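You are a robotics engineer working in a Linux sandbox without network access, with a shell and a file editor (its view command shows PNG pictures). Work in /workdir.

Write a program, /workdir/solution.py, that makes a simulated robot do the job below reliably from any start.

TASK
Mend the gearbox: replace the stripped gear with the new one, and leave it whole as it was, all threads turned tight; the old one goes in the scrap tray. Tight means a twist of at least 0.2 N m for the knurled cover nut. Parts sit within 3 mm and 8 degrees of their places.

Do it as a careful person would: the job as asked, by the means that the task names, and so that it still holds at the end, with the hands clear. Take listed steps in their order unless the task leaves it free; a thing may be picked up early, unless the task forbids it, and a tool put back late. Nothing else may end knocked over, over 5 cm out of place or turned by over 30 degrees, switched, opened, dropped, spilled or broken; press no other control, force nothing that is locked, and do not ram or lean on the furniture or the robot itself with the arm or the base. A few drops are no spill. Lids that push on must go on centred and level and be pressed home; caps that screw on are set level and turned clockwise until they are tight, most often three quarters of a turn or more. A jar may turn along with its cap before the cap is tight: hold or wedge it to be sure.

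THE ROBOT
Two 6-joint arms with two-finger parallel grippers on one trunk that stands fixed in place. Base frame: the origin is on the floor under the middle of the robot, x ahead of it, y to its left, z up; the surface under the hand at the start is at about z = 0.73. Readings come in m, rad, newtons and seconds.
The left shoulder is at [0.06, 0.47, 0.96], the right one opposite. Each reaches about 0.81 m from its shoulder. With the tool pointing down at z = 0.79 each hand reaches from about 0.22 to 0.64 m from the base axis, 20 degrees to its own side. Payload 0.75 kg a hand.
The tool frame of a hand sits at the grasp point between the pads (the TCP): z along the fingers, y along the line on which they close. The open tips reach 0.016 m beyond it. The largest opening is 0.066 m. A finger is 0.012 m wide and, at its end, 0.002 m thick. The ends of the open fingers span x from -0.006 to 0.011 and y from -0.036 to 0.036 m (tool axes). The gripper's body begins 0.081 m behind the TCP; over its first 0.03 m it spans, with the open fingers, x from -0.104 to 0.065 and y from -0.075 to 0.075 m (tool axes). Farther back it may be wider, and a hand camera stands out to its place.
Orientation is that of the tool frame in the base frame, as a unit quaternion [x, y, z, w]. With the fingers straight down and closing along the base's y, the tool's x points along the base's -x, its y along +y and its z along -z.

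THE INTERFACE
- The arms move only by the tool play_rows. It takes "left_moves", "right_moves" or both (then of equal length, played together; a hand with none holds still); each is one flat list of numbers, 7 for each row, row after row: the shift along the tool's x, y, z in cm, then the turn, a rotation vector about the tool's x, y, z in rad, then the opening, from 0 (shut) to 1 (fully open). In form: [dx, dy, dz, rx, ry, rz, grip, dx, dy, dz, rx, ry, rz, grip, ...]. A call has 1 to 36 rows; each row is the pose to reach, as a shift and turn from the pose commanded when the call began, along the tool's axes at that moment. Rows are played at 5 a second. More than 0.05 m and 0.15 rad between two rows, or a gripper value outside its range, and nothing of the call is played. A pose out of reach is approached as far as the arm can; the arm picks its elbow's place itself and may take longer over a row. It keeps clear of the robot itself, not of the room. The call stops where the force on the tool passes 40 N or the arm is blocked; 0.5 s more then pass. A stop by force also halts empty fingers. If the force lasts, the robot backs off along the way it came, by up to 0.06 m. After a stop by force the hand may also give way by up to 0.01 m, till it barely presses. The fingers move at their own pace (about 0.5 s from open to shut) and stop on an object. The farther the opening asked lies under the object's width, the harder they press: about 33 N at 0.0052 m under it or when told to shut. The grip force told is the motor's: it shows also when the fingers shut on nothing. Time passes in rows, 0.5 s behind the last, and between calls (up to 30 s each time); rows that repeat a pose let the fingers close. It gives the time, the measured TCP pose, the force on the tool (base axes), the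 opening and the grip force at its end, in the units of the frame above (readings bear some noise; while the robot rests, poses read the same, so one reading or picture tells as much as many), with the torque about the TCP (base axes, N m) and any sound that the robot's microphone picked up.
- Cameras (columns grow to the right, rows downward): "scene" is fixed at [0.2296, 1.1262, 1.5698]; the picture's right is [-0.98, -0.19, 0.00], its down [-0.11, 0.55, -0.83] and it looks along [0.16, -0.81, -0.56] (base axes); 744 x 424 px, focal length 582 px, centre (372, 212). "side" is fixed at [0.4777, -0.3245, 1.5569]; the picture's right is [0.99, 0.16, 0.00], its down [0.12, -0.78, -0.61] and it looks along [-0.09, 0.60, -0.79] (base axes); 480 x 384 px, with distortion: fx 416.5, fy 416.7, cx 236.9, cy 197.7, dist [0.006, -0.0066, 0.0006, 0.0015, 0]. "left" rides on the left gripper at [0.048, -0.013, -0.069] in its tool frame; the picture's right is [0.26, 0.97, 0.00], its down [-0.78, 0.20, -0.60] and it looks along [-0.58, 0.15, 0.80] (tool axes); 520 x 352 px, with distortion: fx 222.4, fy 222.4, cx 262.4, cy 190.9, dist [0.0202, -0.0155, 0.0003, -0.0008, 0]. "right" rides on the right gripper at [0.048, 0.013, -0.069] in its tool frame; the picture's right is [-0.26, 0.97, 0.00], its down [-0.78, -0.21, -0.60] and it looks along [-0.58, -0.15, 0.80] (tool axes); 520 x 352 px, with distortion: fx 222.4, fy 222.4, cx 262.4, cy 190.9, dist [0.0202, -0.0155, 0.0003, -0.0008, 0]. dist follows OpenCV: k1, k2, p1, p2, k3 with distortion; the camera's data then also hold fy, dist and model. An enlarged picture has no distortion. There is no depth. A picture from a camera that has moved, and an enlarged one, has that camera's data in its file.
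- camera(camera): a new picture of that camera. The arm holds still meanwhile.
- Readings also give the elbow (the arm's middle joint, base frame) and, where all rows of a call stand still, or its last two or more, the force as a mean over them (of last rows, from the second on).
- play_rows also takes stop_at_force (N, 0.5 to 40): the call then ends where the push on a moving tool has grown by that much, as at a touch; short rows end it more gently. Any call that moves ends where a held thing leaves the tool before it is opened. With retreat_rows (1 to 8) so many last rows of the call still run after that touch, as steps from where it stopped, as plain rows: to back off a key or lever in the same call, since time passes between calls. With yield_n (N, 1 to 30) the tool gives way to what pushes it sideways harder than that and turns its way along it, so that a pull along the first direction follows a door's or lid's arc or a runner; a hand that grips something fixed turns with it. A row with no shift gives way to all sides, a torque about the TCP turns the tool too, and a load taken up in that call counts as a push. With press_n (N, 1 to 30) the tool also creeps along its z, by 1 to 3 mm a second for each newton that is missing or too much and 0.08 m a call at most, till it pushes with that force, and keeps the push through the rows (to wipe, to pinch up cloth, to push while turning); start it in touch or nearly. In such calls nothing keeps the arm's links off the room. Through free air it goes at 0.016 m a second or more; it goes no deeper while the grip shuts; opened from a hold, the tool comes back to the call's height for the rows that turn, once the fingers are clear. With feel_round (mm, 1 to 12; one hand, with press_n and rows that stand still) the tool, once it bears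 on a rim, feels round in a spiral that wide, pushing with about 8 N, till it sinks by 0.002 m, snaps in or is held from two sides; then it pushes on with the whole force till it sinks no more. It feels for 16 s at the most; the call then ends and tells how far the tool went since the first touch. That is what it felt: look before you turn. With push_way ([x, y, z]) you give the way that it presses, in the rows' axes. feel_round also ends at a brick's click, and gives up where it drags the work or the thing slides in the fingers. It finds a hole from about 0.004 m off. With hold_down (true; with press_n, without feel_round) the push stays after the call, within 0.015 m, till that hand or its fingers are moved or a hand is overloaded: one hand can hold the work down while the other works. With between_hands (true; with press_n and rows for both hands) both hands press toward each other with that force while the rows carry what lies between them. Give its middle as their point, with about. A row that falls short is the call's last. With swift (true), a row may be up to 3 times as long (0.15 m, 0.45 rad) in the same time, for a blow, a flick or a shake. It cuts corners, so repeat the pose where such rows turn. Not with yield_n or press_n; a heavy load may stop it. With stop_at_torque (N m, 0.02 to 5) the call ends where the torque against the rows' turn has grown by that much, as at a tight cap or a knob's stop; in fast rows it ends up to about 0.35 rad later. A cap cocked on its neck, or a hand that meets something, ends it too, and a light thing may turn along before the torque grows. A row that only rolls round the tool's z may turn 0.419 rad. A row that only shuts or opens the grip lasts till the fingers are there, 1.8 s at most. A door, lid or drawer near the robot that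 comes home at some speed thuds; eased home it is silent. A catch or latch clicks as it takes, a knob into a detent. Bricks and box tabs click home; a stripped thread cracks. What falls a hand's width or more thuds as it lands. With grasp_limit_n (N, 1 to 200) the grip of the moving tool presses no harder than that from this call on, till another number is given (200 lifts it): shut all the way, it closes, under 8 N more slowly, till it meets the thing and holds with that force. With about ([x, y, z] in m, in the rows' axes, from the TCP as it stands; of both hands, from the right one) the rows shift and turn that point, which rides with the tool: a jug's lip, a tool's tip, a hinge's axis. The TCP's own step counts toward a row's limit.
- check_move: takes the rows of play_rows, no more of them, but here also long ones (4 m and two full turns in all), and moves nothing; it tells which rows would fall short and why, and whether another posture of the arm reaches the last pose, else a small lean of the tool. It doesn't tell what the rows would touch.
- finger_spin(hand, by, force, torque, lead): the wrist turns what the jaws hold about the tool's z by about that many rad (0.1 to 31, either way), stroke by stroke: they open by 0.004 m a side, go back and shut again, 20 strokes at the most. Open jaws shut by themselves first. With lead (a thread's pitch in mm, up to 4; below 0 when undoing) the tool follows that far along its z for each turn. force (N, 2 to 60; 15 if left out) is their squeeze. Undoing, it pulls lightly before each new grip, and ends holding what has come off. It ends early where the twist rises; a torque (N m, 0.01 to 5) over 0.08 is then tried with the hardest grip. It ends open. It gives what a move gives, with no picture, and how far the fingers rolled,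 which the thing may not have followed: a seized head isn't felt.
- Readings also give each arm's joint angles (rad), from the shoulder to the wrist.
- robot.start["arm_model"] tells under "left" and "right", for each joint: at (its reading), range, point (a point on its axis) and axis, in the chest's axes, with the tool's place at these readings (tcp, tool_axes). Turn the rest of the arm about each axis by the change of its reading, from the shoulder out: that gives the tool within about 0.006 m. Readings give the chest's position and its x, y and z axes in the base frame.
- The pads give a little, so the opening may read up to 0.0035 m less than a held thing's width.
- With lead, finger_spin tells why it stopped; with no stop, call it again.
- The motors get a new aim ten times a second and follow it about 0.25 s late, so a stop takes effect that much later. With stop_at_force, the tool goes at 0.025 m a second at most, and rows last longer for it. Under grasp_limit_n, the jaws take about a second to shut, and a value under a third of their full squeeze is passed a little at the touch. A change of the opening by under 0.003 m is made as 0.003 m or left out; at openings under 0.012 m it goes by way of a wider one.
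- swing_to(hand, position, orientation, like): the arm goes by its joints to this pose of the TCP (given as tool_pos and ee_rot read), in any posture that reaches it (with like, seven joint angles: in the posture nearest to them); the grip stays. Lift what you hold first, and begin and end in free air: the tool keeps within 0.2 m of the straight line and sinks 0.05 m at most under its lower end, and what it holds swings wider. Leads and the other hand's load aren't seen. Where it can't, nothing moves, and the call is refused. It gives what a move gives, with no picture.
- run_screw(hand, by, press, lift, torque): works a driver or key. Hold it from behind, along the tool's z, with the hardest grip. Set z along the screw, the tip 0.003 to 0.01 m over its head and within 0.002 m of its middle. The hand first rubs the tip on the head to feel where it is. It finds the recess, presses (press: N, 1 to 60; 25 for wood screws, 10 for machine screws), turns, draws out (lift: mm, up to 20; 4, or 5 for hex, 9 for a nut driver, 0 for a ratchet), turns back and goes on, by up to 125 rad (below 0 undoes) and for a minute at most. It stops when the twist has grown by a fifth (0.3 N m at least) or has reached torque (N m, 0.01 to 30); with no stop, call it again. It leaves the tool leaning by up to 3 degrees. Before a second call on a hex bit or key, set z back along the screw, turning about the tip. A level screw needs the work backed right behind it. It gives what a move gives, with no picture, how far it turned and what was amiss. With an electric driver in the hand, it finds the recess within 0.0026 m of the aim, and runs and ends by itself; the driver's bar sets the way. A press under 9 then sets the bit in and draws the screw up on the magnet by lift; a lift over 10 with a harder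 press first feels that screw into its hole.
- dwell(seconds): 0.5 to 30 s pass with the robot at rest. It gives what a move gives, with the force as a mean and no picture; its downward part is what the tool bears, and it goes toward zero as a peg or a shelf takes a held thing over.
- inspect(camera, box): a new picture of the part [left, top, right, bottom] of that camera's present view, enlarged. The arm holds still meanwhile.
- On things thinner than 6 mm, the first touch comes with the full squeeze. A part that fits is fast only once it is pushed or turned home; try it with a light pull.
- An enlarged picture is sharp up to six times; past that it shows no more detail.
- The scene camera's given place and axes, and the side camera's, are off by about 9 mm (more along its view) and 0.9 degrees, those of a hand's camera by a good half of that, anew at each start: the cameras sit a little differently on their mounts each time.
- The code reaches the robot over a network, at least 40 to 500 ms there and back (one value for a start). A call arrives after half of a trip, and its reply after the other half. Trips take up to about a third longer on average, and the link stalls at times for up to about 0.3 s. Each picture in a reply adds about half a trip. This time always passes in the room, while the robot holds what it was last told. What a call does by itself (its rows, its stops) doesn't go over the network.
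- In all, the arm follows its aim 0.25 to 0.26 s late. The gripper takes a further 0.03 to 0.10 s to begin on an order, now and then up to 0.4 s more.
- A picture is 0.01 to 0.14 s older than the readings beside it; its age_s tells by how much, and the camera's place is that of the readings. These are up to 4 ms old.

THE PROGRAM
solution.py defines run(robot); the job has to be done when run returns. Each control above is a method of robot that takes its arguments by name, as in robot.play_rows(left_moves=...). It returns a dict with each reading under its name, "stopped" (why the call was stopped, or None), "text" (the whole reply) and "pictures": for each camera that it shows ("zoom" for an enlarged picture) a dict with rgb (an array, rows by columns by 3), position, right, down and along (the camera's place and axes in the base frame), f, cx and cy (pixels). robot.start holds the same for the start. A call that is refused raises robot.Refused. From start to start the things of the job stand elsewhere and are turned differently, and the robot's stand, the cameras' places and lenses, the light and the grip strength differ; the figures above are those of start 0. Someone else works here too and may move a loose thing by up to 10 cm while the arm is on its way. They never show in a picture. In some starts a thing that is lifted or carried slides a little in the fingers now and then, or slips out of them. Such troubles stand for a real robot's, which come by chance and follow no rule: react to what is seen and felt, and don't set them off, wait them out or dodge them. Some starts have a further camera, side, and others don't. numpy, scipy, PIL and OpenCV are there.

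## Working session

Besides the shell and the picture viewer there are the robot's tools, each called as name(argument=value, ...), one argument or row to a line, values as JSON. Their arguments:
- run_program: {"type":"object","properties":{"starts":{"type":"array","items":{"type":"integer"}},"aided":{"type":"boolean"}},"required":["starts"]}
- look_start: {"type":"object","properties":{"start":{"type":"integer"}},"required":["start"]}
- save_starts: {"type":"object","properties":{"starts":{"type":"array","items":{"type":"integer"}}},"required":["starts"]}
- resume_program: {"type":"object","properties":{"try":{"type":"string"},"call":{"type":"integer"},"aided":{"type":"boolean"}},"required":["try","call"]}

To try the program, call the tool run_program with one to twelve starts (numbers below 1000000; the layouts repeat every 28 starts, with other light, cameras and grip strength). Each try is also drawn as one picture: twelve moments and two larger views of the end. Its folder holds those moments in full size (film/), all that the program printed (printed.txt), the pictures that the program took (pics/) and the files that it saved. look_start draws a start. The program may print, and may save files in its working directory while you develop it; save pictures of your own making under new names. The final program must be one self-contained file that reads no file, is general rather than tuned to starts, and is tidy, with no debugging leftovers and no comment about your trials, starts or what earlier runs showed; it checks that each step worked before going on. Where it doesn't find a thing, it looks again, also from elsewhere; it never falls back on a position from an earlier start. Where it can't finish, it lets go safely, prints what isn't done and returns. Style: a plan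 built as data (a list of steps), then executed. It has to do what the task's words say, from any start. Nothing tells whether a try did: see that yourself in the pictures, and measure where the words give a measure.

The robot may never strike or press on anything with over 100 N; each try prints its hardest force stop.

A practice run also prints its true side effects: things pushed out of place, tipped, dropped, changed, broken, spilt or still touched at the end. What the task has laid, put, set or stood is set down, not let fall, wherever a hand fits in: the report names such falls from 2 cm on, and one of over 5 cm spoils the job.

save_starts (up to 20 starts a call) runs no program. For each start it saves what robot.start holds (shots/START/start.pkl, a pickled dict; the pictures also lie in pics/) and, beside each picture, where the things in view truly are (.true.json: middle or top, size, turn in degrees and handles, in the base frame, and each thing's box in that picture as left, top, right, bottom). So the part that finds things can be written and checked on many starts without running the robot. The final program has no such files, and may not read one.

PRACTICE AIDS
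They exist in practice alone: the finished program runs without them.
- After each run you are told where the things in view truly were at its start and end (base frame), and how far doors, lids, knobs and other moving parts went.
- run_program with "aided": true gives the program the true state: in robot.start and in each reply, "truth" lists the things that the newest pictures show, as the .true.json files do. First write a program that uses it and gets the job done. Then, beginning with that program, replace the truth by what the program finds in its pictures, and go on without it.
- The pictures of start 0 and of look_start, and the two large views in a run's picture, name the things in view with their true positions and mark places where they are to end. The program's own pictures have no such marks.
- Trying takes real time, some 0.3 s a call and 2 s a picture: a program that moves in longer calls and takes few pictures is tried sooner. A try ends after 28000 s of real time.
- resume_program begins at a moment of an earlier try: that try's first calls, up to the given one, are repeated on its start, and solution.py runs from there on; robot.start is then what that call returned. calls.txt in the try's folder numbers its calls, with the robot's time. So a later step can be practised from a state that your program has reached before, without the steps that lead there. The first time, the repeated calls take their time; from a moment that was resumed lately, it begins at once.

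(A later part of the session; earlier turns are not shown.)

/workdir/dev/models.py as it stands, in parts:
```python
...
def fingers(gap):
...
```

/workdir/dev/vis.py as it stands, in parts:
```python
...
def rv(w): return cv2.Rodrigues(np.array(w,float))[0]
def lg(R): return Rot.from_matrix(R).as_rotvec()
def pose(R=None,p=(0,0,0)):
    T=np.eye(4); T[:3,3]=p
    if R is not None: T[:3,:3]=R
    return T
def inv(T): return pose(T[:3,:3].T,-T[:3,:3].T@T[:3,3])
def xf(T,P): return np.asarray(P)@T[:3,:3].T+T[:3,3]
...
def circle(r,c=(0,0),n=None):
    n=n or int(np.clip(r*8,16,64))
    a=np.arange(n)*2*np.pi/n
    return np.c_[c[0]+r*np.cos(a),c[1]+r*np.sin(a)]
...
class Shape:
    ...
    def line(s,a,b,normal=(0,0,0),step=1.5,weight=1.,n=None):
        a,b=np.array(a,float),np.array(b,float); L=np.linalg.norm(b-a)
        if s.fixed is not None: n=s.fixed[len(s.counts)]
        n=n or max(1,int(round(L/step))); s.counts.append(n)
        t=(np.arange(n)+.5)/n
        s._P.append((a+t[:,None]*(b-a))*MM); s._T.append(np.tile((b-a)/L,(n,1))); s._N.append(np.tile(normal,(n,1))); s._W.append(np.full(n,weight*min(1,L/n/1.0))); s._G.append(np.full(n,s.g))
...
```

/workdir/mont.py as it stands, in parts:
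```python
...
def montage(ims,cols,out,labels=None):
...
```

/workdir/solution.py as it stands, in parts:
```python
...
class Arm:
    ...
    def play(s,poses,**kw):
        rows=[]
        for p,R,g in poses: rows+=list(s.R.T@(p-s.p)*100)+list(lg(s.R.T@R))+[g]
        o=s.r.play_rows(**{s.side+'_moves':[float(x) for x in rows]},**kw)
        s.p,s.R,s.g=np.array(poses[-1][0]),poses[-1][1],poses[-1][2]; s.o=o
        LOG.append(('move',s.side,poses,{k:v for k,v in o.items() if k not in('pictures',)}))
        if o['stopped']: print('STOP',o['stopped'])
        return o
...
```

View /workdir/v/a.png

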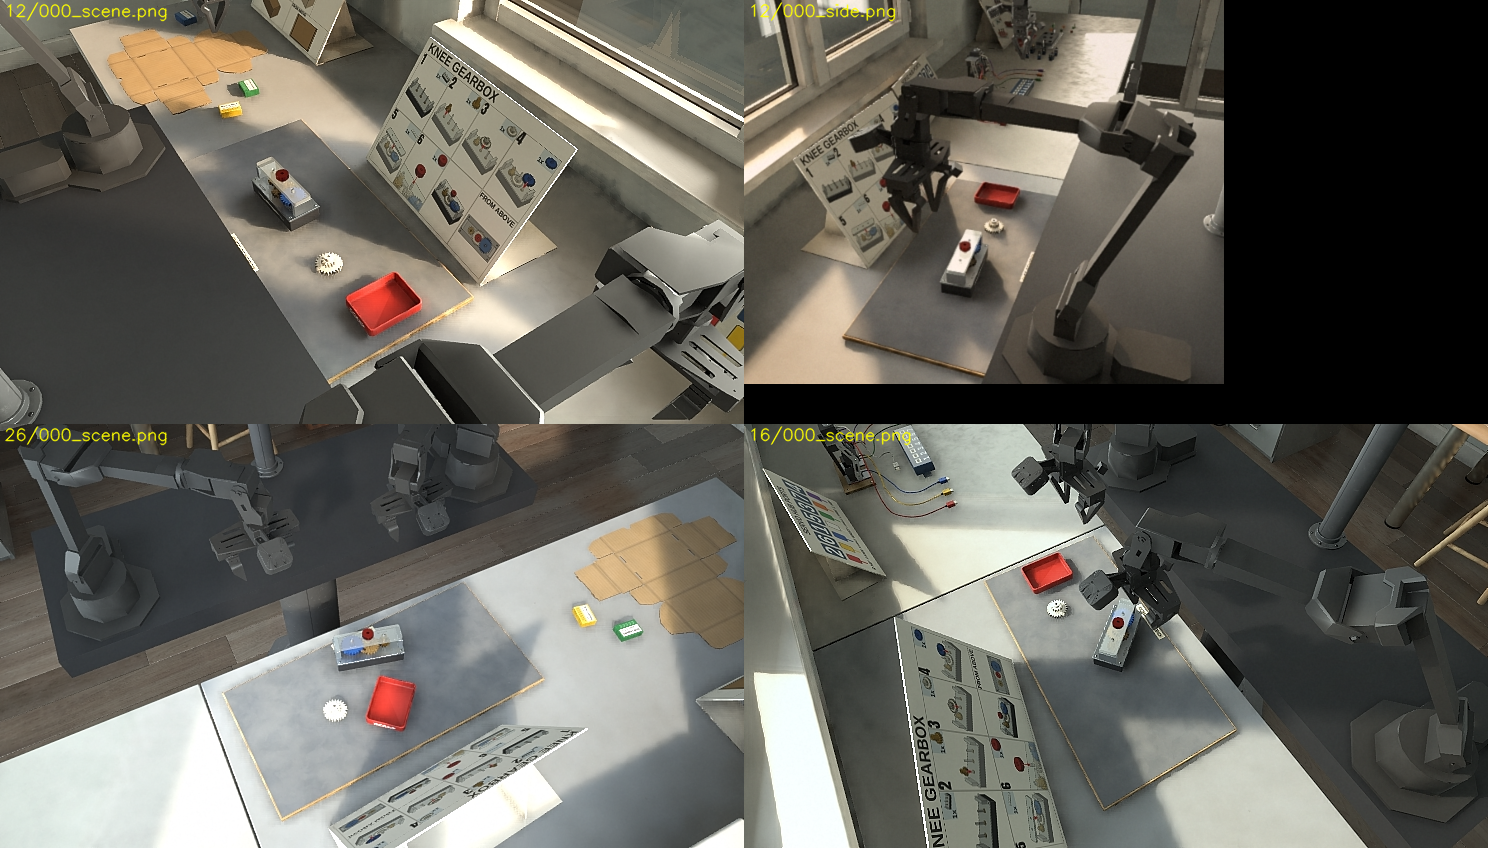

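```bash
cd /workdir
cat > dev/arm.py <<'E'
JOINTS = [0, 1, 3, 4, 5, 6]
def down(yaw, lean=(0, 0, 0)):
    return rv(lean) @ rv([0, 0, yaw]) @ np.diag([-1., 1, -1])
def between(A, B, t):
    return pose(A[:3, :3] @ rv(t * lg(A[:3, :3].T @ B[:3, :3])), A[:3, 3] + t * (B[:3, 3] - A[:3, 3]))
def apart(A, B):
    return np.linalg.norm(A[:3, 3] - B[:3, 3]), np.linalg.norm(lg(A[:3, :3].T @ B[:3, :3]))

class Arm:
    def __init__(self, robot, side):
        self.robot, self.side = robot, side
        model, chest = robot.start['arm_model'][side], np.array(robot.start['chest position'])
        self.zero = np.array(model['at'])[JOINTS]
        self.limits = np.array(model['range'])[JOINTS]
        self.points = np.array(model['point'])[JOINTS] + chest
        axes = np.array(model['axis'])[JOINTS]
        self.axes = axes / np.linalg.norm(axes, axis=1)[:, None]
        self.rest = pose(Rot.from_matrix(np.array(model['tool_axes']).T).as_matrix(), model['tcp'] + chest)
        self.sag = np.array([0, -9, 3, 0, 0, 0]) * 1e-3
        self.play = np.array([1.5, 12, 6, 3, 3, 3]) * 1e-3
        self.doubt = np.tile(np.diag([5e-3, 2e-3]) ** 2, (6, 1, 1))
        self.grip = 1.0
        self.note(robot.start)
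        self.aim = self.fk(self.q + self.sag)[0]

    def fk(self, q):
        T, axes, points = np.eye(4), [], []
        for axis, point, turn in zip(self.axes, self.points, q - self.zero):
            axes.append(T[:3, :3] @ axis)
            points.append(xf(T, point))
            R = rv(axis * turn)
            T = T @ pose(R, point - R @ point)
        T = T @ self.rest
        return T, np.c_[np.cross(axes, T[:3, 3] - points), axes].T

    def ik(self, goal, q):
        q = np.array(q)
        for _ in range(30):
            T, J = self.fk(q)
            e = np.r_[goal[:3, 3] - T[:3, 3], lg(goal[:3, :3] @ T[:3, :3].T)]
            if np.abs(e).max() < 1e-6:
                return q
            step = np.linalg.solve(J.T @ J + 1e-7 * np.eye(6), J.T @ e)
            q += step * min(1, 0.3 / np.abs(step).max())

    def note(self, reply):
        self.reply = reply
        q = np.array(reply[self.side + '_joint angles'])[JOINTS]
        T, J = self.fk(q)
        self.q = q + np.linalg.pinv(J[:3]) @ (reply[self.side + '_tool_pos'] - T[:3, 3])
        self.read = self.fk(self.q)[0]
        self.gap = reply[self.side + '_grip_width']

    def send(self, aims, grips=None, **options):
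        rows = []
        for T, grip in zip(aims, grips or [self.grip] * len(aims)):
            D = inv(self.aim) @ T
            rows += [*(100 * D[:3, 3]), *lg(D[:3, :3]), grip]
        reply = self.robot.play_rows(**{self.side + '_moves': [float(x) for x in rows]}, **options)
        self.aim, self.grip = aims[-1], rows[-1]
        self.note(reply)
        return reply

    def learn(self, lag, way, travel):
        for j in range(6):
            self.doubt[j] += np.diag([1e-3 + 0.03 * min(travel, 0.2), 3e-4 + 0.005 * min(travel, 0.2)]) ** 2
            if way[j]:
                h = np.array([1, way[j]])
                gain = self.doubt[j] @ h / (h @ self.doubt[j] @ h + 1e-3 ** 2)
                miss = lag[j] - self.sag[j] - way[j] * self.play[j]
                self.sag[j] += gain[0] * miss
                self.play[j] = max(0, self.play[j] + gain[1] * miss)
                self.doubt[j] -= np.outer(gain, h @ self.doubt[j])

    def glide(self, goal, speed=0.02, hold=2, relax=True, **options):
        far, turn = apart(self.read, goal)
        n = int(max(2, np.ceil(1.5 * far / speed), np.ceil(1.5 * turn / 0.12)))
        qs, way, aims = [self.q], np.zeros(6), []
        for t in np.arange(1, n + 1) / n:
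            qs.append(self.ik(between(self.read, goal, t * t * (3 - 2 * t)), qs[-1]))
        stuck = self.q
        for k, q in enumerate(qs[1:]):
            go = np.abs(q - stuck) > 3e-4
            way = np.where(go, np.sign(q - stuck), way)
            stuck = np.where(go, q, stuck)
            aims.append(q + self.sag + way * self.play)
            if k == 0:
                aims.insert(0, self.q + self.sag + 0.8 * way * self.play)
        last, start = aims[-1], self.q
        aims += [last] * hold + [qs[-1] + self.sag] * relax
        reply = self.send([self.fk(q)[0] for q in aims], **options)
        self.learn(last - self.q, way, np.abs(self.q - start).max())
        return reply
E
cat > dev/e4.py <<'E'
import pickle
np.set_printoptions(precision=2,suppress=True,linewidth=200)
def run(robot):
    s=robot.start
    T={t['name']:t for t in s['truth']}
    L=Arm(robot,'left'); Rr=Arm(robot,'right')
    Rr.glide(pose(down(0),[0.3,-0.3,1.0]),0.03)
    H=np.array(T['gearbox housing']['centre']); yaw=np.radians(T['gearbox housing']['yaw']+90)
    c=np.array([H[0],H[1],0.875]); rng=np.random.default_rng(0)
    def err(G): return 'e %s r %s'%((L.read-G)[:3,3]*1000,np.degrees(lg(L.read[:3,:3]@G[:3,:3].T)))
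    L.glide(pose(down(yaw),c+[0,0,.03]),0.03)
    for k in range(8):
        G=pose(down(yaw),c+rng.uniform(-1,1,3)*(0.012 if k%2 else 0.002))
        for it in range(4):
            q0=L.q; qg=L.ik(G,L.q)
            L.glide(G,0.005); print(k,it,err(G),'want',(qg-q0)*1e3,'got',(L.q-q0)*1e3)
        print('    sag',L.sag*1e3,'play',L.play*1e3)
    # dither
    for k in range(6):
        G=pose(down(yaw),c+rng.uniform(-1,1,3)*(0.012 if k%2 else 0.002))
        L.glide(G,0.005); qg=L.ik(G,L.q)
        for it in range(2):
            aims=[]
            for i,a in enumerate(np.linspace(1,0,8)):
                aims+=[L.fk(qg+L.sag+(-1)**i*(L.play*(0.5+0.7*a)+0.002*a))[0]]*2
            L.send(aims+[L.fk(qg+L.sag)[0]]); print('dither',k,it,err(G),(L.q-qg)*1e3); L.sag+=qg-L.q
    # straight descents
    for sp in (0.005,0.002):
      for dz in (0.02,0.0,0.02,0.0,0.01,0.005,0.0):
        G=pose(down(yaw),c+[0,0,dz]); L.glide(G,sp); print('vert',sp,dz,err(G))
E
cat dev/vis.py dev/arm.py dev/e4.py > solution.py
```

```text
(no output)
```

run_program(
  starts=[0,6],
  aided=true,
)

```text
start 0: the program ran to its end; ended at 200 s after 66 calls; force stops 0; side effects: none; picture: runs/007_start0/film.png
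truly, at the start (base frame, m): gearbox housing middle [0.387, 0.246, 0.783], turned -117.0 degrees; gear cover middle [0.387, 0.246, 0.81], turned -117.0 degrees; motor pinion middle [0.403, 0.278, 0.792], turned -117.0 degrees; new gear middle [0.4, 0.11, 0.755], turned -79.0 degrees; output gear middle [0.371, 0.214, 0.792], turned -117.0 degrees; knurled cover nut middle [0.387, 0.246, 0.821], turned -117.0 degrees; stripped gear middle [0.387, 0.246, 0.792], turned -117.0 degrees; scrap top [0.433, -0.005, 0.746], turned 132.0 degrees; scrap tray middle [0.433, -0.005, 0.753], turned 132.0 degrees; grey project board middle [0.439, 0.17, 0.736], turned -93.0 degrees; servo horn pack middle [0.47, 0.62, 0.738], turned -12.0 degrees
truly, at the end (base frame, m): gearbox housing middle [0.387, 0.246, 0.783], turned -117.0 degrees; gear cover middle [0.387, 0.246, 0.81], turned -117.0 degrees; motor pinion middle [0.403, 0.278, 0.792], turned -117.0 degrees; new gear middle [0.4, 0.11, 0.755], turned -79.0 degrees; output gear middle [0.371, 0.214, 0.792], turned -117.0 degrees; knurled cover nut middle [0.387, 0.246, 0.821], turned -117.0 degrees; stripped gear middle [0.387, 0.246, 0.792], turned -117.0 degrees; scrap top [0.433, -0.005, 0.746], turned 132.0 degrees; grey project board middle [0.439, 0.17, 0.736], turned -93.0 degrees; scrap tray middle [0.433, -0.005, 0.753], turned 132.0 degrees; gearbox leaflet middle [0.749, 0.215, 0.863], turned -95.0 degrees; servo horn pack middle [0.47, 0.62, 0.738], turned -12.0 degrees
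.14 -0.22  0.35] want [  2.58 -34.96  33.13  -0.17   5.62   6.22] got [  3.26 -33.01  31.48  -0.32   0.75  13.  ]
7 1 e [-1.38  0.81  0.07] r [ 0.21  0.28 -0.27] want [-0.68 -1.95  1.65  0.15  4.87 -6.78] got [ -0.25  -3.15   3.21  -0.11  10.55 -11.  ]
7 2 e [-0.68  0.11 -0.03] r [0.06 0.08 0.11] want [-0.44  1.2  -1.56  0.26 -5.68  4.22] got [ 0.38  0.48 -0.35  0.17 -4.44  7.  ]
7 3 e [ 0.12 -0.39 -0.63] r [-0.   -0.01  0.11] want [-0.82  0.71 -1.21  0.09 -1.24 -2.78] got [-0.1   2.58 -1.57 -0.04 -2.97  0.  ]
    sag [  2.07 -16.78   5.6    1.43  -6.64   0.37] play [ 3.53 10.92  3.81  3.22  1.34  1.83]
dither 0 0 e [0.44 0.47 0.21] r [ 0.05 -0.17 -0.24] [-0.39 -1.21  1.05 -2.8  -1.86 -3.08]
dither 0 1 e [ 0.34 -0.83  1.21] r [-0.26 -0.17  0.06] [ 0.2  -2.79 -0.4   2.45 -1.91 -0.08]
dither 1 0 e [-0.44  0.95 -1.31] r [ 0.2   0.16 -0.16] [-0.65  2.05  1.87 -1.71  0.29 -2.51]
dither 1 1 e [-0.74 -1.95  1.59] r [-0.28 -0.15 -0.04] [ 3.76 -4.13  0.3   3.04 -1.1   1.49]
dither 2 0 e [-0.45  1.34  0.26] r [0.09 0.1  0.24] [-2.03 -2.31  2.57 -0.28  2.07  2.38]
dither 2 1 e [-1.35 -0.96 -0.54] r [ 0.06  0.24 -0.1 ] [ 3.14  1.59 -0.36  1.8   2.82  0.38]
dither 3 0 e [-1.12 -0.11 -0.85] r [ 0.03 -0.21 -0.16] [ 3.08 -2.45  7.19 -3.05 -7.49  1.98]
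dither 3 1 e [ 1.38 -0.21  0.35] r [0.01 0.03 0.09] [-1.54  3.24 -6.49  0.11  3.85 -0.02]
dither 4 0 e [ 0.56 -0.46  1.46] r [ 0.01 -0.03  0.04] [ 0.39 -0.64 -4.71 -0.53  5.04  1.4 ]
dither 4 1 e [-0.34  0.24 -0.64] r [-0.07  0.06  0.12] [-0.8   0.06  2.4   1.82 -2.2   0.4 ]
dither 5 0 e [-0.89 -1.32 -1.02] r [-0.09  0.   -0.2 ] [ 3.34  1.36  1.94  1.65 -4.21 -1.07]
dither 5 1 e [ 0.51 -0.02  0.18] r [-0.19 -0.1   0.1 ] [-1.6  -0.98  0.83  2.1  -3.22 -1.08]
vert 0.005 0.02 e [-1.4  1.  -1.5] r [0.29 0.44 0.03]
vert 0.005 0.0 e [ 1.1 -0.4  2.3] r [-0.12 -0.18 -0.06]
vert 0.005 0.02 e [-0.3  0.4 -1.1] r [ 0.03  0.05 -0.08]
vert 0.005 0.0 e [ 1.  -0.4  1.1] r [-0.03 -0.04 -0.07]
vert 0.005 0.01 e [-0.   0.2  0.1] r [ 0.01  0.02 -0.08]
vert 0.005 0.005 e [-1.2  1.3 -2.5] r [0.35 0.35 0.2 ]
vert 0.005 0.0 e [-0.4 -0.2  1.3] r [-0.18  0.01  0.12]
vert 0.002 0.02 e [ 0.6  0.6 -0.8] r [ 0.1  -0.28 -0.12]
vert 0.002 0.0 e [-0.  -0.3  1.4] r [-0.12  0.01 -0.08]
vert 0.002 0.02 e [ 0.3  0.5 -0.3] r [ 0.03 -0.21 -0.22]
vert 0.002 0.0 e [ 0.4 -0.3  0.3] r [0.07 0.12 0.14]
vert 0.002 0.01 e [ 0.6 -0.6 -1.2] r [0.11 0.2  0.12]
vert 0.002 0.005 e [-0.3  0.2 -0.7] r [-0.    0.01  0.14]
vert 0.002 0.0 e [-0.4  0.4  0.6] r [-0.09 -0.12 -0.14]

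start 6: the program ran to its end; ended at 177 s after 66 calls; force stops 0; side effects: none; picture: runs/007_start6/film.png
truly, at the start (base frame, m): gearbox housing middle [0.425, 0.091, 0.783], turned -70.0 degrees; gear cover middle [0.425, 0.091, 0.81], turned -70.0 degrees; motor pinion middle [0.413, 0.125, 0.792], turned -70.0 degrees; new gear middle [0.332, -0.033, 0.755], turned -90.0 degrees; output gear middle [0.438, 0.058, 0.792], turned -70.0 degrees; knurled cover nut middle [0.425, 0.091, 0.821], turned -70.0 degrees; stripped gear middle [0.425, 0.091, 0.792], turned -70.0 degrees; scrap top [0.388, -0.137, 0.746], turned -90.0 degrees; scrap tray middle [0.388, -0.137, 0.753], turned -90.0 degrees; grey project board middle [0.376, 0.113, 0.736], turned -90.0 degrees
truly, at the end (base frame, m): gearbox housing middle [0.425, 0.091, 0.783], turned -70.0 degrees; gear cover middle [0.425, 0.091, 0.81], turned -70.0 degrees; motor pinion middle [0.413, 0.125, 0.792], turned -70.0 degrees; new gear middle [0.332, -0.033, 0.755], turned -90.0 degrees; output gear middle [0.438, 0.058, 0.792], turned -70.0 degrees; knurled cover nut middle [0.425, 0.091, 0.821], turned -70.0 degrees; stripped gear middle [0.425, 0.091, 0.792], turned -70.0 degrees; scrap top [0.388, -0.137, 0.746], turned -90.0 degrees; grey project board middle [0.376, 0.113, 0.736], turned -90.0 degrees; scrap tray middle [0.388, -0.137, 0.753], turned -90.0 degrees; gearbox leaflet middle [0.727, 0.06, 0.863], turned -98.0 degrees
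 -0.14 -0.12] want [  6.3  -40.85  57.13  -1.26 -20.54   9.31] got [  7.95 -44.33  64.88  -2.02 -27.47   9.  ]
7 1 e [ 0.02 -0.29 -1.13] r [ 0.28 -0.02  0.22] want [-1.65  3.48 -7.75  0.76  6.93  0.31] got [  0.1    8.05 -12.03  -2.96  10.01   7.  ]
7 2 e [ 1.22 -0.29 -1.13] r [-0.07 -0.11  0.2 ] want [-1.75 -4.58  4.29  3.73 -3.09 -6.69] got [-2.82 -1.1   1.98  3.07 -6.5  -4.  ]
7 3 e [ 0.22 -0.09 -0.63] r [ 0.01 -0.06 -0.04] want [ 1.07 -3.47  2.31  0.66  3.41 -2.69] got [ 1.24 -2.43  2.63 -0.28  1.43 -3.  ]
    sag [ -0.85 -23.19  12.76   2.99  -5.    -2.72] play [ 2.36 14.71  3.9   1.55  0.41  1.5 ]
dither 0 0 e [ 1.14 -0.93  2.61] r [-0.1  -0.17 -0.26] [ 0.04  0.44 -9.79 -1.01  6.   -4.25]
dither 0 1 e [-0.36  1.07 -0.89] r [0.16 0.11 0.3 ] [-0.71 -0.39  3.78 -0.55  0.02  4.75]
dither 1 0 e [ 0.86  0.65 -1.81] r [-0.17 -0.06  0.29] [-2.5   0.11  6.03  1.37 -9.04  2.18]
dither 1 1 e [-0.24 -0.35  1.89] r [-0.07 -0.13  0.05] [ 1.08 -3.48 -0.15 -0.78  1.2   2.18]
dither 2 0 e [-0.95 -0.36  1.36] r [-0.06 -0.12 -0.  ] [ 2.06 -4.76  3.97 -0.79 -1.47  2.19]
dither 2 1 e [ 0.65 -0.16  0.46] r [-0.1  -0.14 -0.09] [-0.45 -0.62 -0.46 -0.62 -1.9  -1.81]
dither 3 0 e [-0.42  0.49 -3.05] r [ 0.23  0.18 -0.09] [ 0.13  4.74  1.87 -0.61 -1.57 -1.23]
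dither 3 1 e [ 0.98 -1.51  1.75] r [-0.3  -0.37 -0.14] [ 1.03 -1.41 -3.46 -1.01 -3.39 -1.23]
dither 4 0 e [ 0.46 -0.56 -0.64] r [-0.02  0.05 -0.1 ] [-0.22  3.71 -4.53  0.91  1.17 -2.28]
dither 4 1 e [0.46 0.64 0.66] r [0.06 0.01 0.04] [-1.21 -0.58 -1.24 -0.72  2.69 -0.28]
dither 5 0 e [-0.79 -0.52  0.28] r [ 0.06  0.02 -0.1 ] [ 1.96 -0.15 -0.69 -0.52  1.91  0.33]
dither 5 1 e [ 1.71 -0.12  1.48] r [-0.21 -0.26  0.23] [-1.9  -1.24 -2.87 -0.83 -1.73  2.33]
vert 0.005 0.02 e [-1.5  1.3 -1.3] r [ 0.25  0.39 -0.09]
vert 0.005 0.0 e [ 1.2 -1.6  2.2] r [-0.16 -0.07 -0.12]
vert 0.005 0.02 e [ 0.1  0.3 -2.2] r [ 0.06 -0.03 -0.14]
vert 0.005 0.0 e [-0.1 -0.4  1.5] r [-0.21 -0.05  0.13]
vert 0.005 0.01 e [-0.5  0.7 -0.4] r [-0.02 -0.1   0.08]
vert 0.005 0.005 e [ 0.6 -1.2  1.1] r [-0.12 -0.17  0.09]
vert 0.005 0.0 e [0.1 0.9 1.5] r [0.09 0.04 0.15]
vert 0.002 0.02 e [-1.1 -0.1 -3.3] r [ 0.35  0.28 -0.13]
vert 0.002 0.0 e [-0.6 -0.9 -0.7] r [ 0.    0.09 -0.2 ]
vert 0.002 0.02 e [0.6 0.3 1.3] r [-0.08 -0.13  0.03]
vert 0.002 0.0 e [-0.   0.4  1.5] r [-0.17 -0.06 -0.05]
vert 0.002 0.01 e [ 0.3  0.1 -1. ] r [ 0.07 -0.02 -0.02]
vert 0.002 0.005 e [-0.2  0.4 -0.8] r [0.09 0.14 0.03]
vert 0.002 0.0 e [-0.4  0.5 -0.3] r [-0.04 -0.11 -0.04]
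```

```bash
cd /workdir; cat runs/007_start6/printed.txt; grep -v want runs/007_start0/printed.txt
```

```text
0 0 e [-1.15 -0.88 -3.06] r [ 0.02  0.21 -0.22] want [  3.58  24.95  61.09   0.7  -94.07   0.72] got [  5.41  29.77  62.91   3.15 -97.94  -2.  ]
0 1 e [-0.55  0.02 -2.46] r [ 0.25  0.04 -0.01] want [-1.83 -4.82 -1.82 -2.45  3.88  2.72] got [-0.16 -0.93 -0.37 -5.06  2.12  5.  ]
0 2 e [-0.05 -0.28  1.54] r [-0.14 -0.18  0.03] want [-1.67 -3.88 -1.44  2.6   1.76 -2.28] got [-1.02 -7.87  0.51  1.99 -0.09 -1.  ]
0 3 e [0.75 0.42 2.24] r [-0.11 -0.02 -0.02] want [-0.66  3.99 -1.96  0.61  1.85 -1.28] got [-2.66  1.22 -4.64  1.76  5.68 -4.  ]
    sag [  1.17 -19.44  13.05  -0.04  -8.72   2.09] play [ 2.33 13.05  5.24  1.23  1.71  3.16]
1 0 e [-0.3  -0.92 -2.01] r [ 0.17 -0.02 -0.03] want [  7.66 -64.38  82.98  -1.14 -16.99   8.37] got [ 10.22 -59.18  80.68  -3.55 -18.02  11.  ]
1 1 e [-0.2   0.98 -3.01] r [ 0.22  0.01 -0.12] want [-2.55 -5.2   2.3   2.4   1.03 -2.63] got [-2.61 -2.98  8.79 -0.23 -4.82 -4.  ]
1 2 e [ 0.4  -0.42  1.69] r [-0.09  0.01 -0.03] want [ 0.06 -2.22 -6.49  2.63  5.85  1.37] got [ -0.4   -2.57 -11.74   3.85  10.48   0.  ]
1 3 e [ 0.6  -0.62  0.29] r [-0.2  -0.1  -0.03] want [ 0.46  0.35  5.25 -1.22 -4.63  1.37] got [-0.01  0.49  3.99 -0.   -7.23 -0.  ]
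    sag [ -0.56 -25.2   14.39   2.04  -5.9    2.39] play [ 2.07 13.53  3.8   1.86  2.14  2.87]
2 0 e [-0.53 -0.32  3.63] r [-0.18 -0.21  0.01] want [ -7.45  59.42 -72.17  -1.22  16.48  -6.54] got [ -6.14  51.41 -70.15  -1.68  17.67  -5.  ]
2 1 e [ 0.37  0.58 -2.07] r [ 0.08  0.17 -0.03] want [-1.31  8.02 -2.03  0.46 -1.19 -1.54] got [-3.02 11.98 -2.07  1.63 -2.05 -4.  ]
2 2 e [0.47 0.68 0.33] r [0.06 0.   0.15] want [ 1.71 -3.97  0.04 -1.16  0.86  2.46] got [ 0.41 -4.38 -0.34 -1.85  2.36  4.  ]
2 3 e [-0.53 -0.12 -0.17] r [-0.06  0.1  -0.12] want [ 1.3   0.41  0.38  0.69 -1.51 -1.53] got [ 1.41 -0.1   1.91  2.78 -2.02 -4.  ]
    sag [  0.2  -20.58  11.77   0.93  -6.93   3.32] play [ 2.48 13.8   3.6   1.    1.42  1.95]
3 0 e [-0.64 -0.38  0.13] r [ 0.    0.12 -0.08] want [-22.51  22.74  -0.16  -2.1  -23.06 -19.96] got [-21.71  23.04  -1.19  -0.53 -20.8  -21.  ]
3 1 e [0.66 0.52 0.13] r [-0.01 -0.05  0.41] want [-0.8  -0.3   1.03 -1.57 -2.26  1.04] got [-2.19 -0.61  1.11 -2.07 -2.76  7.  ]
3 2 e [ 0.26 -0.48 -0.27] r [-0.21  0.    0.03] want [ 1.39  0.3  -0.09  0.5   0.5  -5.96] got [ 0.7   0.61  0.27  3.25 -2.77 -7.  ]
3 3 e [-0.34 -0.08  0.63] r [0.06 0.02 0.12] want [ 0.69 -0.31 -0.36 -2.75  3.27  1.05] got [ 1.42 -0.95 -1.38 -3.21  5.98  4.  ]
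    sag [  0.5  -20.43  13.08  -1.17  -7.93  -0.57] play [ 2.59 13.54  3.23  0.49  2.06  0.  ]
4 0 e [-0.53  0.27 -1.52] r [ 0.3   0.01 -0.42] want [ 23.97 -11.83 -20.66   0.46  31.43  21.77] got [ 25.65  -9.42 -19.81  -3.12  32.03  17.  ]
4 1 e [ 1.07 -0.33  1.08] r [-0.25 -0.33  0.26] want [-1.69 -2.41 -0.86  3.58 -0.59  4.77] got [-2.32 -5.25  0.61  2.52 -6.35  9.  ]
4 2 e [-0.43  0.37  0.48] r [-0.02  0.06  0.1 ] want [ 0.63  2.84 -1.47  1.06  5.76 -4.23] got [ 0.35  0.45  1.23  2.13  5.85 -3.  ]
4 3 e [-0.23 -0.03 -0.62] r [ 0.05 -0.    0.03] want [ 0.28  2.39 -2.69 -1.06 -0.1  -1.23] got [ 0.87  2.91 -1.51 -1.68 -1.28 -0.  ]
    sag [ -0.26 -19.28   9.     1.81  -5.    -1.17] play [ 2.4  14.09  3.56  0.79  0.63  0.54]
5 0 e [ 0.58  0.18 -2.19] r [0.11 0.22 0.04] want [ -1.94 -53.61  94.58   0.63 -41.49  -2.62] got [ -3.57 -47.22  90.76   2.16 -40.08  -4.  ]
5 1 e [-0.22 -0.12  1.11] r [-0.02 -0.1  -0.03] want [ 1.63 -6.38  3.81 -1.53 -1.41  1.38] got [ 2.48 -8.86  4.4  -2.57 -0.9   2.  ]
5 2 e [-0.02 -0.22  1.11] r [-0.04 -0.13 -0.02] want [-0.84  2.48 -0.6   1.03 -0.51 -0.62] got [-0.13  0.26 -0.46 -0.05 -0.5  -0.  ]
5 3 e [-0.12 -0.22 -1.6 ] r [0.15 0.2  0.04] want [-0.72  2.22 -0.14  1.08 -0.01 -0.62] got [-0.53  7.47 -4.    1.8   2.96 -0.  ]
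    sag [  0.18 -24.99  11.66   1.23  -6.57  -1.01] play [ 2.23 14.53  4.05  0.57  0.76  0.51]
6 0 e [0.   0.11 2.49] r [-0.19 -0.08 -0.05] want [  2.18  40.4  -68.67  -0.73  23.91   1.76] got [  1.55  34.89 -67.24   0.58  24.67   0.  ]
6 1 e [ 0.5  -0.89  1.79] r [-0.18 -0.22 -0.04] want [ 0.62  5.51 -1.43 -1.3  -0.76  1.76] got [ 1.32  3.65 -4.21 -1.88 -1.02  2.  ]
6 2 e [ 0.2   0.01 -0.41] r [-0.02  0.07 -0.15] want [-0.7   1.86  2.78  0.58  0.25 -0.24] got [-1.44  3.27  1.65  1.84  0.57 -4.  ]
6 3 e [-0.1   0.31  0.59] r [ 0.13  0.22 -0.15] want [ 0.75 -1.41  1.14 -1.26 -0.32  3.76] got [ 0.01  0.12 -3.67  0.    7.22  0.  ]
    sag [  1.09 -20.76  15.7   -0.9  -12.17   3.  ] play [ 2.17 15.27  4.94  0.54  1.39  0.9 ]
7 0 e [-0.88 -0.09 -0.43] r [-0.08 -0.14 -0.12] want [  6.3  -40.85  57.13  -1.26 -20.54   9.31] got [  7.95 -44.33  64.88  -2.02 -27.47   9.  ]
7 1 e [ 0.02 -0.29 -1.13] r [ 0.28 -0.02  0.22] want [-1.65  3.48 -7.75  0.76  6.93  0.31] got [  0.1    8.05 -12.03  -2.96  10.01   7.  ]
7 2 e [ 1.22 -0.29 -1.13] r [-0.07 -0.11  0.2 ] want [-1.75 -4.58  4.29  3.73 -3.09 -6.69] got [-2.82 -1.1   1.98  3.07 -6.5  -4.  ]
7 3 e [ 0.22 -0.09 -0.63] r [ 0.01 -0.06 -0.04] want [ 1.07 -3.47  2.31  0.66  3.41 -2.69] got [ 1.24 -2.43  2.63 -0.28  1.43 -3.  ]
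    sag [ -0.85 -23.19  12.76   2.99  -5.    -2.72] play [ 2.36 14.71  3.9   1.55  0.41  1.5 ]
dither 0 0 e [ 1.14 -0.93  2.61] r [-0.1  -0.17 -0.26] [ 0.04  0.44 -9.79 -1.01  6.   -4.25]
dither 0 1 e [-0.36  1.07 -0.89] r [0.16 0.11 0.3 ] [-0.71 -0.39  3.78 -0.55  0.02  4.75]
dither 1 0 e [ 0.86  0.65 -1.81] r [-0.17 -0.06  0.29] [-2.5   0.11  6.03  1.37 -9.04  2.18]
dither 1 1 e [-0.24 -0.35  1.89] r [-0.07 -0.13  0.05] [ 1.08 -3.48 -0.15 -0.78  1.2   2.18]
dither 2 0 e [-0.95 -0.36  1.36] r [-0.06 -0.12 -0.  ] [ 2.06 -4.76  3.97 -0.79 -1.47  2.19]
dither 2 1 e [ 0.65 -0.16  0.46] r [-0.1  -0.14 -0.09] [-0.45 -0.62 -0.46 -0.62 -1.9  -1.81]
dither 3 0 e [-0.42  0.49 -3.05] r [ 0.23  0.18 -0.09] [ 0.13  4.74  1.87 -0.61 -1.57 -1.23]
dither 3 1 e [ 0.98 -1.51  1.75] r [-0.3  -0.37 -0.14] [ 1.03 -1.41 -3.46 -1.01 -3.39 -1.23]
dither 4 0 e [ 0.46 -0.56 -0.64] r [-0.02  0.05 -0.1 ] [-0.22  3.71 -4.53  0.91  1.17 -2.28]
dither 4 1 e [0.46 0.64 0.66] r [0.06 0.01 0.04] [-1.21 -0.58 -1.24 -0.72  2.69 -0.28]
dither 5 0 e [-0.79 -0.52  0.28] r [ 0.06  0.02 -0.1 ] [ 1.96 -0.15 -0.69 -0.52  1.91  0.33]
dither 5 1 e [ 1.71 -0.12  1.48] r [-0.21 -0.26  0.23] [-1.9  -1.24 -2.87 -0.83 -1.73  2.33]
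vert 0.005 0.02 e [-1.5  1.3 -1.3] r [ 0.25  0.39 -0.09]
vert 0.005 0.0 e [ 1.2 -1.6  2.2] r [-0.16 -0.07 -0.12]
vert 0.005 0.02 e [ 0.1  0.3 -2.2] r [ 0.06 -0.03 -0.14]
vert 0.005 0.0 e [-0.1 -0.4  1.5] r [-0.21 -0.05  0.13]
vert 0.005 0.01 e [-0.5  0.7 -0.4] r [-0.02 -0.1   0.08]
vert 0.005 0.005 e [ 0.6 -1.2  1.1] r [-0.12 -0.17  0.09]
vert 0.005 0.0 e [0.1 0.9 1.5] r [0.09 0.04 0.15]
vert 0.002 0.02 e [-1.1 -0.1 -3.3] r [ 0.35  0.28 -0.13]
vert 0.002 0.0 e [-0.6 -0.9 -0.7] r [ 0.    0.09 -0.2 ]
vert 0.002 0.02 e [0.6 0.3 1.3] r [-0.08 -0.13  0.03]
vert 0.002 0.0 e [-0.   0.4  1.5] r [-0.17 -0.06 -0.05]
vert 0.002 0.01 e [ 0.3  0.1 -1. ] r [ 0.07 -0.02 -0.02]
vert 0.002 0.005 e [-0.2  0.4 -0.8] r [0.09 0.14 0.03]
vert 0.002 0.0 e [-0.4  0.5 -0.3] r [-0.04 -0.11 -0.04]
    sag [  2.45 -17.57   4.86   1.58  -5.92   3.81] play [ 1.6  11.34  5.96  3.24  2.54  2.58]
    sag [  0.66 -18.3    8.15   1.48  -6.58  -0.06] play [ 1.92 12.2   6.46  3.22  2.59  2.43]
    sag [  3.43 -17.94   4.92   1.48  -5.44   0.15] play [ 2.28 12.34  3.68  3.22  0.    2.4 ]
    sag [  1.59 -16.13   3.27   1.43  -5.97   2.57] play [ 2.5  12.47  3.57  3.22  0.25  2.29]
    sag [  3.55 -14.35   4.84   1.43  -5.     0.2 ] play [ 2.83 11.53  3.27  3.22  0.4   2.93]
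    sag [  3.75 -15.28   5.01   1.43  -7.83   2.52] play [ 3.28 10.71  3.23  3.22  1.01  3.52]
    sag [  3.82 -15.51   5.89   1.43  -6.6    6.14] play [ 3.28 10.7   3.5   3.22  0.82  3.21]
    sag [  2.07 -16.78   5.6    1.43  -6.64   0.37] play [ 3.53 10.92  3.81  3.22  1.34  1.83]
dither 0 0 e [0.44 0.47 0.21] r [ 0.05 -0.17 -0.24] [-0.39 -1.21  1.05 -2.8  -1.86 -3.08]
dither 0 1 e [ 0.34 -0.83  1.21] r [-0.26 -0.17  0.06] [ 0.2  -2.79 -0.4   2.45 -1.91 -0.08]
dither 1 0 e [-0.44  0.95 -1.31] r [ 0.2   0.16 -0.16] [-0.65  2.05  1.87 -1.71  0.29 -2.51]
dither 1 1 e [-0.74 -1.95  1.59] r [-0.28 -0.15 -0.04] [ 3.76 -4.13  0.3   3.04 -1.1   1.49]
dither 2 0 e [-0.45  1.34  0.26] r [0.09 0.1  0.24] [-2.03 -2.31  2.57 -0.28  2.07  2.38]
dither 2 1 e [-1.35 -0.96 -0.54] r [ 0.06  0.24 -0.1 ] [ 3.14  1.59 -0.36  1.8   2.82  0.38]
dither 3 0 e [-1.12 -0.11 -0.85] r [ 0.03 -0.21 -0.16] [ 3.08 -2.45  7.19 -3.05 -7.49  1.98]
dither 3 1 e [ 1.38 -0.21  0.35] r [0.01 0.03 0.09] [-1.54  3.24 -6.49  0.11  3.85 -0.02]
dither 4 0 e [ 0.56 -0.46  1.46] r [ 0.01 -0.03  0.04] [ 0.39 -0.64 -4.71 -0.53  5.04  1.4 ]
dither 4 1 e [-0.34  0.24 -0.64] r [-0.07  0.06  0.12] [-0.8   0.06  2.4   1.82 -2.2   0.4 ]
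dither 5 0 e [-0.89 -1.32 -1.02] r [-0.09  0.   -0.2 ] [ 3.34  1.36  1.94  1.65 -4.21 -1.07]
dither 5 1 e [ 0.51 -0.02  0.18] r [-0.19 -0.1   0.1 ] [-1.6  -0.98  0.83  2.1  -3.22 -1.08]
vert 0.005 0.02 e [-1.4  1.  -1.5] r [0.29 0.44 0.03]
vert 0.005 0.0 e [ 1.1 -0.4  2.3] r [-0.12 -0.18 -0.06]
vert 0.005 0.02 e [-0.3  0.4 -1.1] r [ 0.03  0.05 -0.08]
vert 0.005 0.0 e [ 1.  -0.4  1.1] r [-0.03 -0.04 -0.07]
vert 0.005 0.01 e [-0.   0.2  0.1] r [ 0.01  0.02 -0.08]
vert 0.005 0.005 e [-1.2  1.3 -2.5] r [0.35 0.35 0.2 ]
vert 0.005 0.0 e [-0.4 -0.2  1.3] r [-0.18  0.01  0.12]
vert 0.002 0.02 e [ 0.6  0.6 -0.8] r [ 0.1  -0.28 -0.12]
vert 0.002 0.0 e [-0.  -0.3  1.4] r [-0.12  0.01 -0.08]
vert 0.002 0.02 e [ 0.3  0.5 -0.3] r [ 0.03 -0.21 -0.22]
vert 0.002 0.0 e [ 0.4 -0.3  0.3] r [0.07 0.12 0.14]
vert 0.002 0.01 e [ 0.6 -0.6 -1.2] r [0.11 0.2  0.12]
vert 0.002 0.005 e [-0.3  0.2 -0.7] r [-0.    0.01  0.14]
vert 0.002 0.0 e [-0.4  0.4  0.6] r [-0.09 -0.12 -0.14]
```

```bash
cd /workdir; cat > dev/e5.py <<'E'
import pickle
def run(robot):
    L=Arm(robot,'left'); Rr=Arm(robot,'right')
    Rr.glide(pose(down(0),[0.3,-0.3,1.0]),0.03)
    L.glide(pose(down(0),[0.42,0.15,0.9]),0.03)
    q0=L.q+L.sag; out=[]
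    sg=np.array([1,1,-1,1,1,1.])
    seq=list(range(0,30))+list(range(30,-30,-1))+list(range(-30,10))
    for a in seq:
        q=q0+sg*a*1e-3; L.send([L.fk(q)[0]]); out.append((q,L.q,np.array(L.reply['left_joint angles'])[JOINTS],L.reply['t'],L.reply['left_tool_pos']))
    out2=[]
    for rep in range(4):
        for a in (25,-25):
            qa=L.ik(L.aim,L.q); qb=q0+sg*a*1e-3
            L.send([L.fk(qa+(qb-qa)*t)[0] for t in np.linspace(0,1,2 if rep<2 else 20)[1:]])
            r=[L.q-qb]
            for k in range(3): L.note(robot.dwell(seconds=0.5)); r.append(L.q-qb)
            out2.append(r)
    pickle.dump((out,out2),open('log.pkl','wb'))
E
cat dev/vis.py dev/arm.py dev/e5.py > solution.py
```

```text
(no output)
```

run_program(
  starts=[6],
)

```text
start 6: the program ran to its end; ended at 168 s after 164 calls; force stops 0; side effects: none; picture: runs/008_start6/film.png
truly, at the start (base frame, m): gearbox housing middle [0.425, 0.091, 0.783], turned -70.0 degrees; gear cover middle [0.425, 0.091, 0.81], turned -70.0 degrees; motor pinion middle [0.413, 0.125, 0.792], turned -70.0 degrees; new gear middle [0.332, -0.033, 0.755], turned -90.0 degrees; output gear middle [0.438, 0.058, 0.792], turned -70.0 degrees; knurled cover nut middle [0.425, 0.091, 0.821], turned -70.0 degrees; stripped gear middle [0.425, 0.091, 0.792], turned -70.0 degrees; scrap top [0.388, -0.137, 0.746], turned -90.0 degrees; scrap tray middle [0.388, -0.137, 0.753], turned -90.0 degrees; grey project board middle [0.376, 0.113, 0.736], turned -90.0 degrees
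truly, at the end (base frame, m): gearbox housing middle [0.425, 0.091, 0.783], turned -70.0 degrees; gear cover middle [0.425, 0.091, 0.81], turned -70.0 degrees; motor pinion middle [0.413, 0.125, 0.792], turned -70.0 degrees; new gear middle [0.332, -0.033, 0.755], turned -90.0 degrees; output gear middle [0.438, 0.058, 0.792], turned -70.0 degrees; knurled cover nut middle [0.425, 0.091, 0.821], turned -70.0 degrees; stripped gear middle [0.425, 0.091, 0.792], turned -70.0 degrees; scrap top [0.388, -0.137, 0.746], turned -90.0 degrees; grey project board middle [0.376, 0.113, 0.736], turned -90.0 degrees; scrap tray middle [0.388, -0.137, 0.753], turned -90.0 degrees; gearbox leaflet middle [0.727, 0.06, 0.863], turned -98.0 degrees
```

```bash
cd /workdir; cat > dev/plot.py <<'E'
import cv2,numpy as np
def plot(series,w=600,h=400,title=''):
    im=np.full((h,w,3),255,np.uint8); X=np.concatenate([s[0] for s in series]); Y=np.concatenate([s[1] for s in series])
    x0,x1,y0,y1=X.min(),X.max(),Y.min(),Y.max()+1e-9
    f=lambda x,y:(int(40+(x-x0)/(x1-x0)*(w-50)),int(h-25-(y-y0)/(y1-y0)*(h-45)))
    for t in np.linspace(0,1,7):
        cv2.line(im,f(x0,y0+t*(y1-y0)),f(x1,y0+t*(y1-y0)),(225,)*3); cv2.putText(im,'%.1f'%(y0+t*(y1-y0)),(0,f(x0,y0+t*(y1-y0))[1]),0,.35,(0,0,0)); cv2.putText(im,'%.1f'%(x0+t*(x1-x0)),(f(x0+t*(x1-x0),0)[0]-12,h-5),0,.35,(0,0,0))
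    for k,(x,y) in enumerate(series):
        c=[(200,0,0),(0,0,220),(0,150,0),(150,0,150),(0,150,200),(100,100,100)][k%6]; P=[f(a,b) for a,b in zip(x,y)]
        cv2.polylines(im,[np.array(P)],False,c,1,cv2.LINE_AA)
        for p in P: cv2.circle(im,p,2,c,-1)
    cv2.putText(im,title,(50,14),0,.5,(0,0,0)); return im
E
python3 - <<'E'
import sys,pickle,numpy as np; sys.path.insert(0,'dev')
from plot import *; from mont import montage
np.set_printoptions(precision=1,suppress=True,linewidth=200)
o,o2=pickle.load(open('runs/008_start6/log.pkl','rb'))
c=np.array([x[0] for x in o]);q=np.array([x[1] for x in o]);r=np.array([x[2] for x in o]); t=np.arange(len(c))
montage([plot([(t,(c[:,j]-c[0,j])*1e3),(t,(q[:,j]-c[0,j])*1e3)],title=str(j)) for j in range(6)],3,'v/a.png')
for x in o2: print(*[y*1e3 for y in x])
E
```

```text
[-1.9  5.1 -0.2 -2.4 -0.3 -1.5] [-1.3  5.6 -1.  -2.6  0.4 -1.5] [-1.7  6.  -1.3 -1.8  0.  -1.5] [-1.5  6.1 -1.4 -1.7 -0.1 -1.5]
[ -2.6  30.1 -11.    1.7   7.2   4.5] [ -2.6  29.2 -10.5   0.6   7.    2.5] [-2.6 28.6 -9.8  0.6  6.2  2.5] [-2.4 27.6 -9.6  0.7  6.9  2.5]
[ 1.4 -2.2 11.1 -6.4 -8.1 -5.5] [ 1.8 -0.5 10.1 -6.2 -6.8 -3.5] [ 1.8 -0.1  9.4 -6.2 -6.7 -3.5] [ 1.8 -0.2  9.1 -6.2 -6.9 -3.5]
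[ -3.5  34.3 -15.8   5.3   8.7   1.5] [ -3.7  32.7 -12.    5.2   6.1  -0.5] [ -3.6  32.4 -11.8   5.2   6.3  -0.5] [ -3.8  31.9 -11.3   5.2   6.   -0.5]
[-2.1  3.8 -1.2 -8.5  0.6 -5.5] [-2.1  4.  -1.5 -8.5  0.3 -5.5] [-1.8  4.5 -2.7 -8.4  1.2 -5.5] [-1.8  4.6 -3.  -8.4  0.9 -5.5]
[  1.7  31.6 -16.3   0.4   9.2   1.5] [  1.4  31.3 -16.1   0.3   9.5   1.5] [  1.4  30.8 -16.1   0.3   9.7   1.5] [  1.9  29.7 -14.5  -1.5   8.    1.5]
[-1.9  3.7  0.1 -4.5 -1.8 -1.5] [-1.8  5.9 -4.6 -4.4  4.8 -1.5] [-1.7  6.4 -5.5 -4.4  4.9 -1.5] [-1.5  6.8 -6.3 -4.3  5.6 -0.5]
[  2.9  33.1 -15.1   1.9  10.4   1.5] [  1.9  32.  -14.3   1.4  10.    1.5] [  1.4  31.6 -14.2   1.2   9.2   1.5] [  1.2  31.3 -14.1   1.2   9.5   1.5]
```

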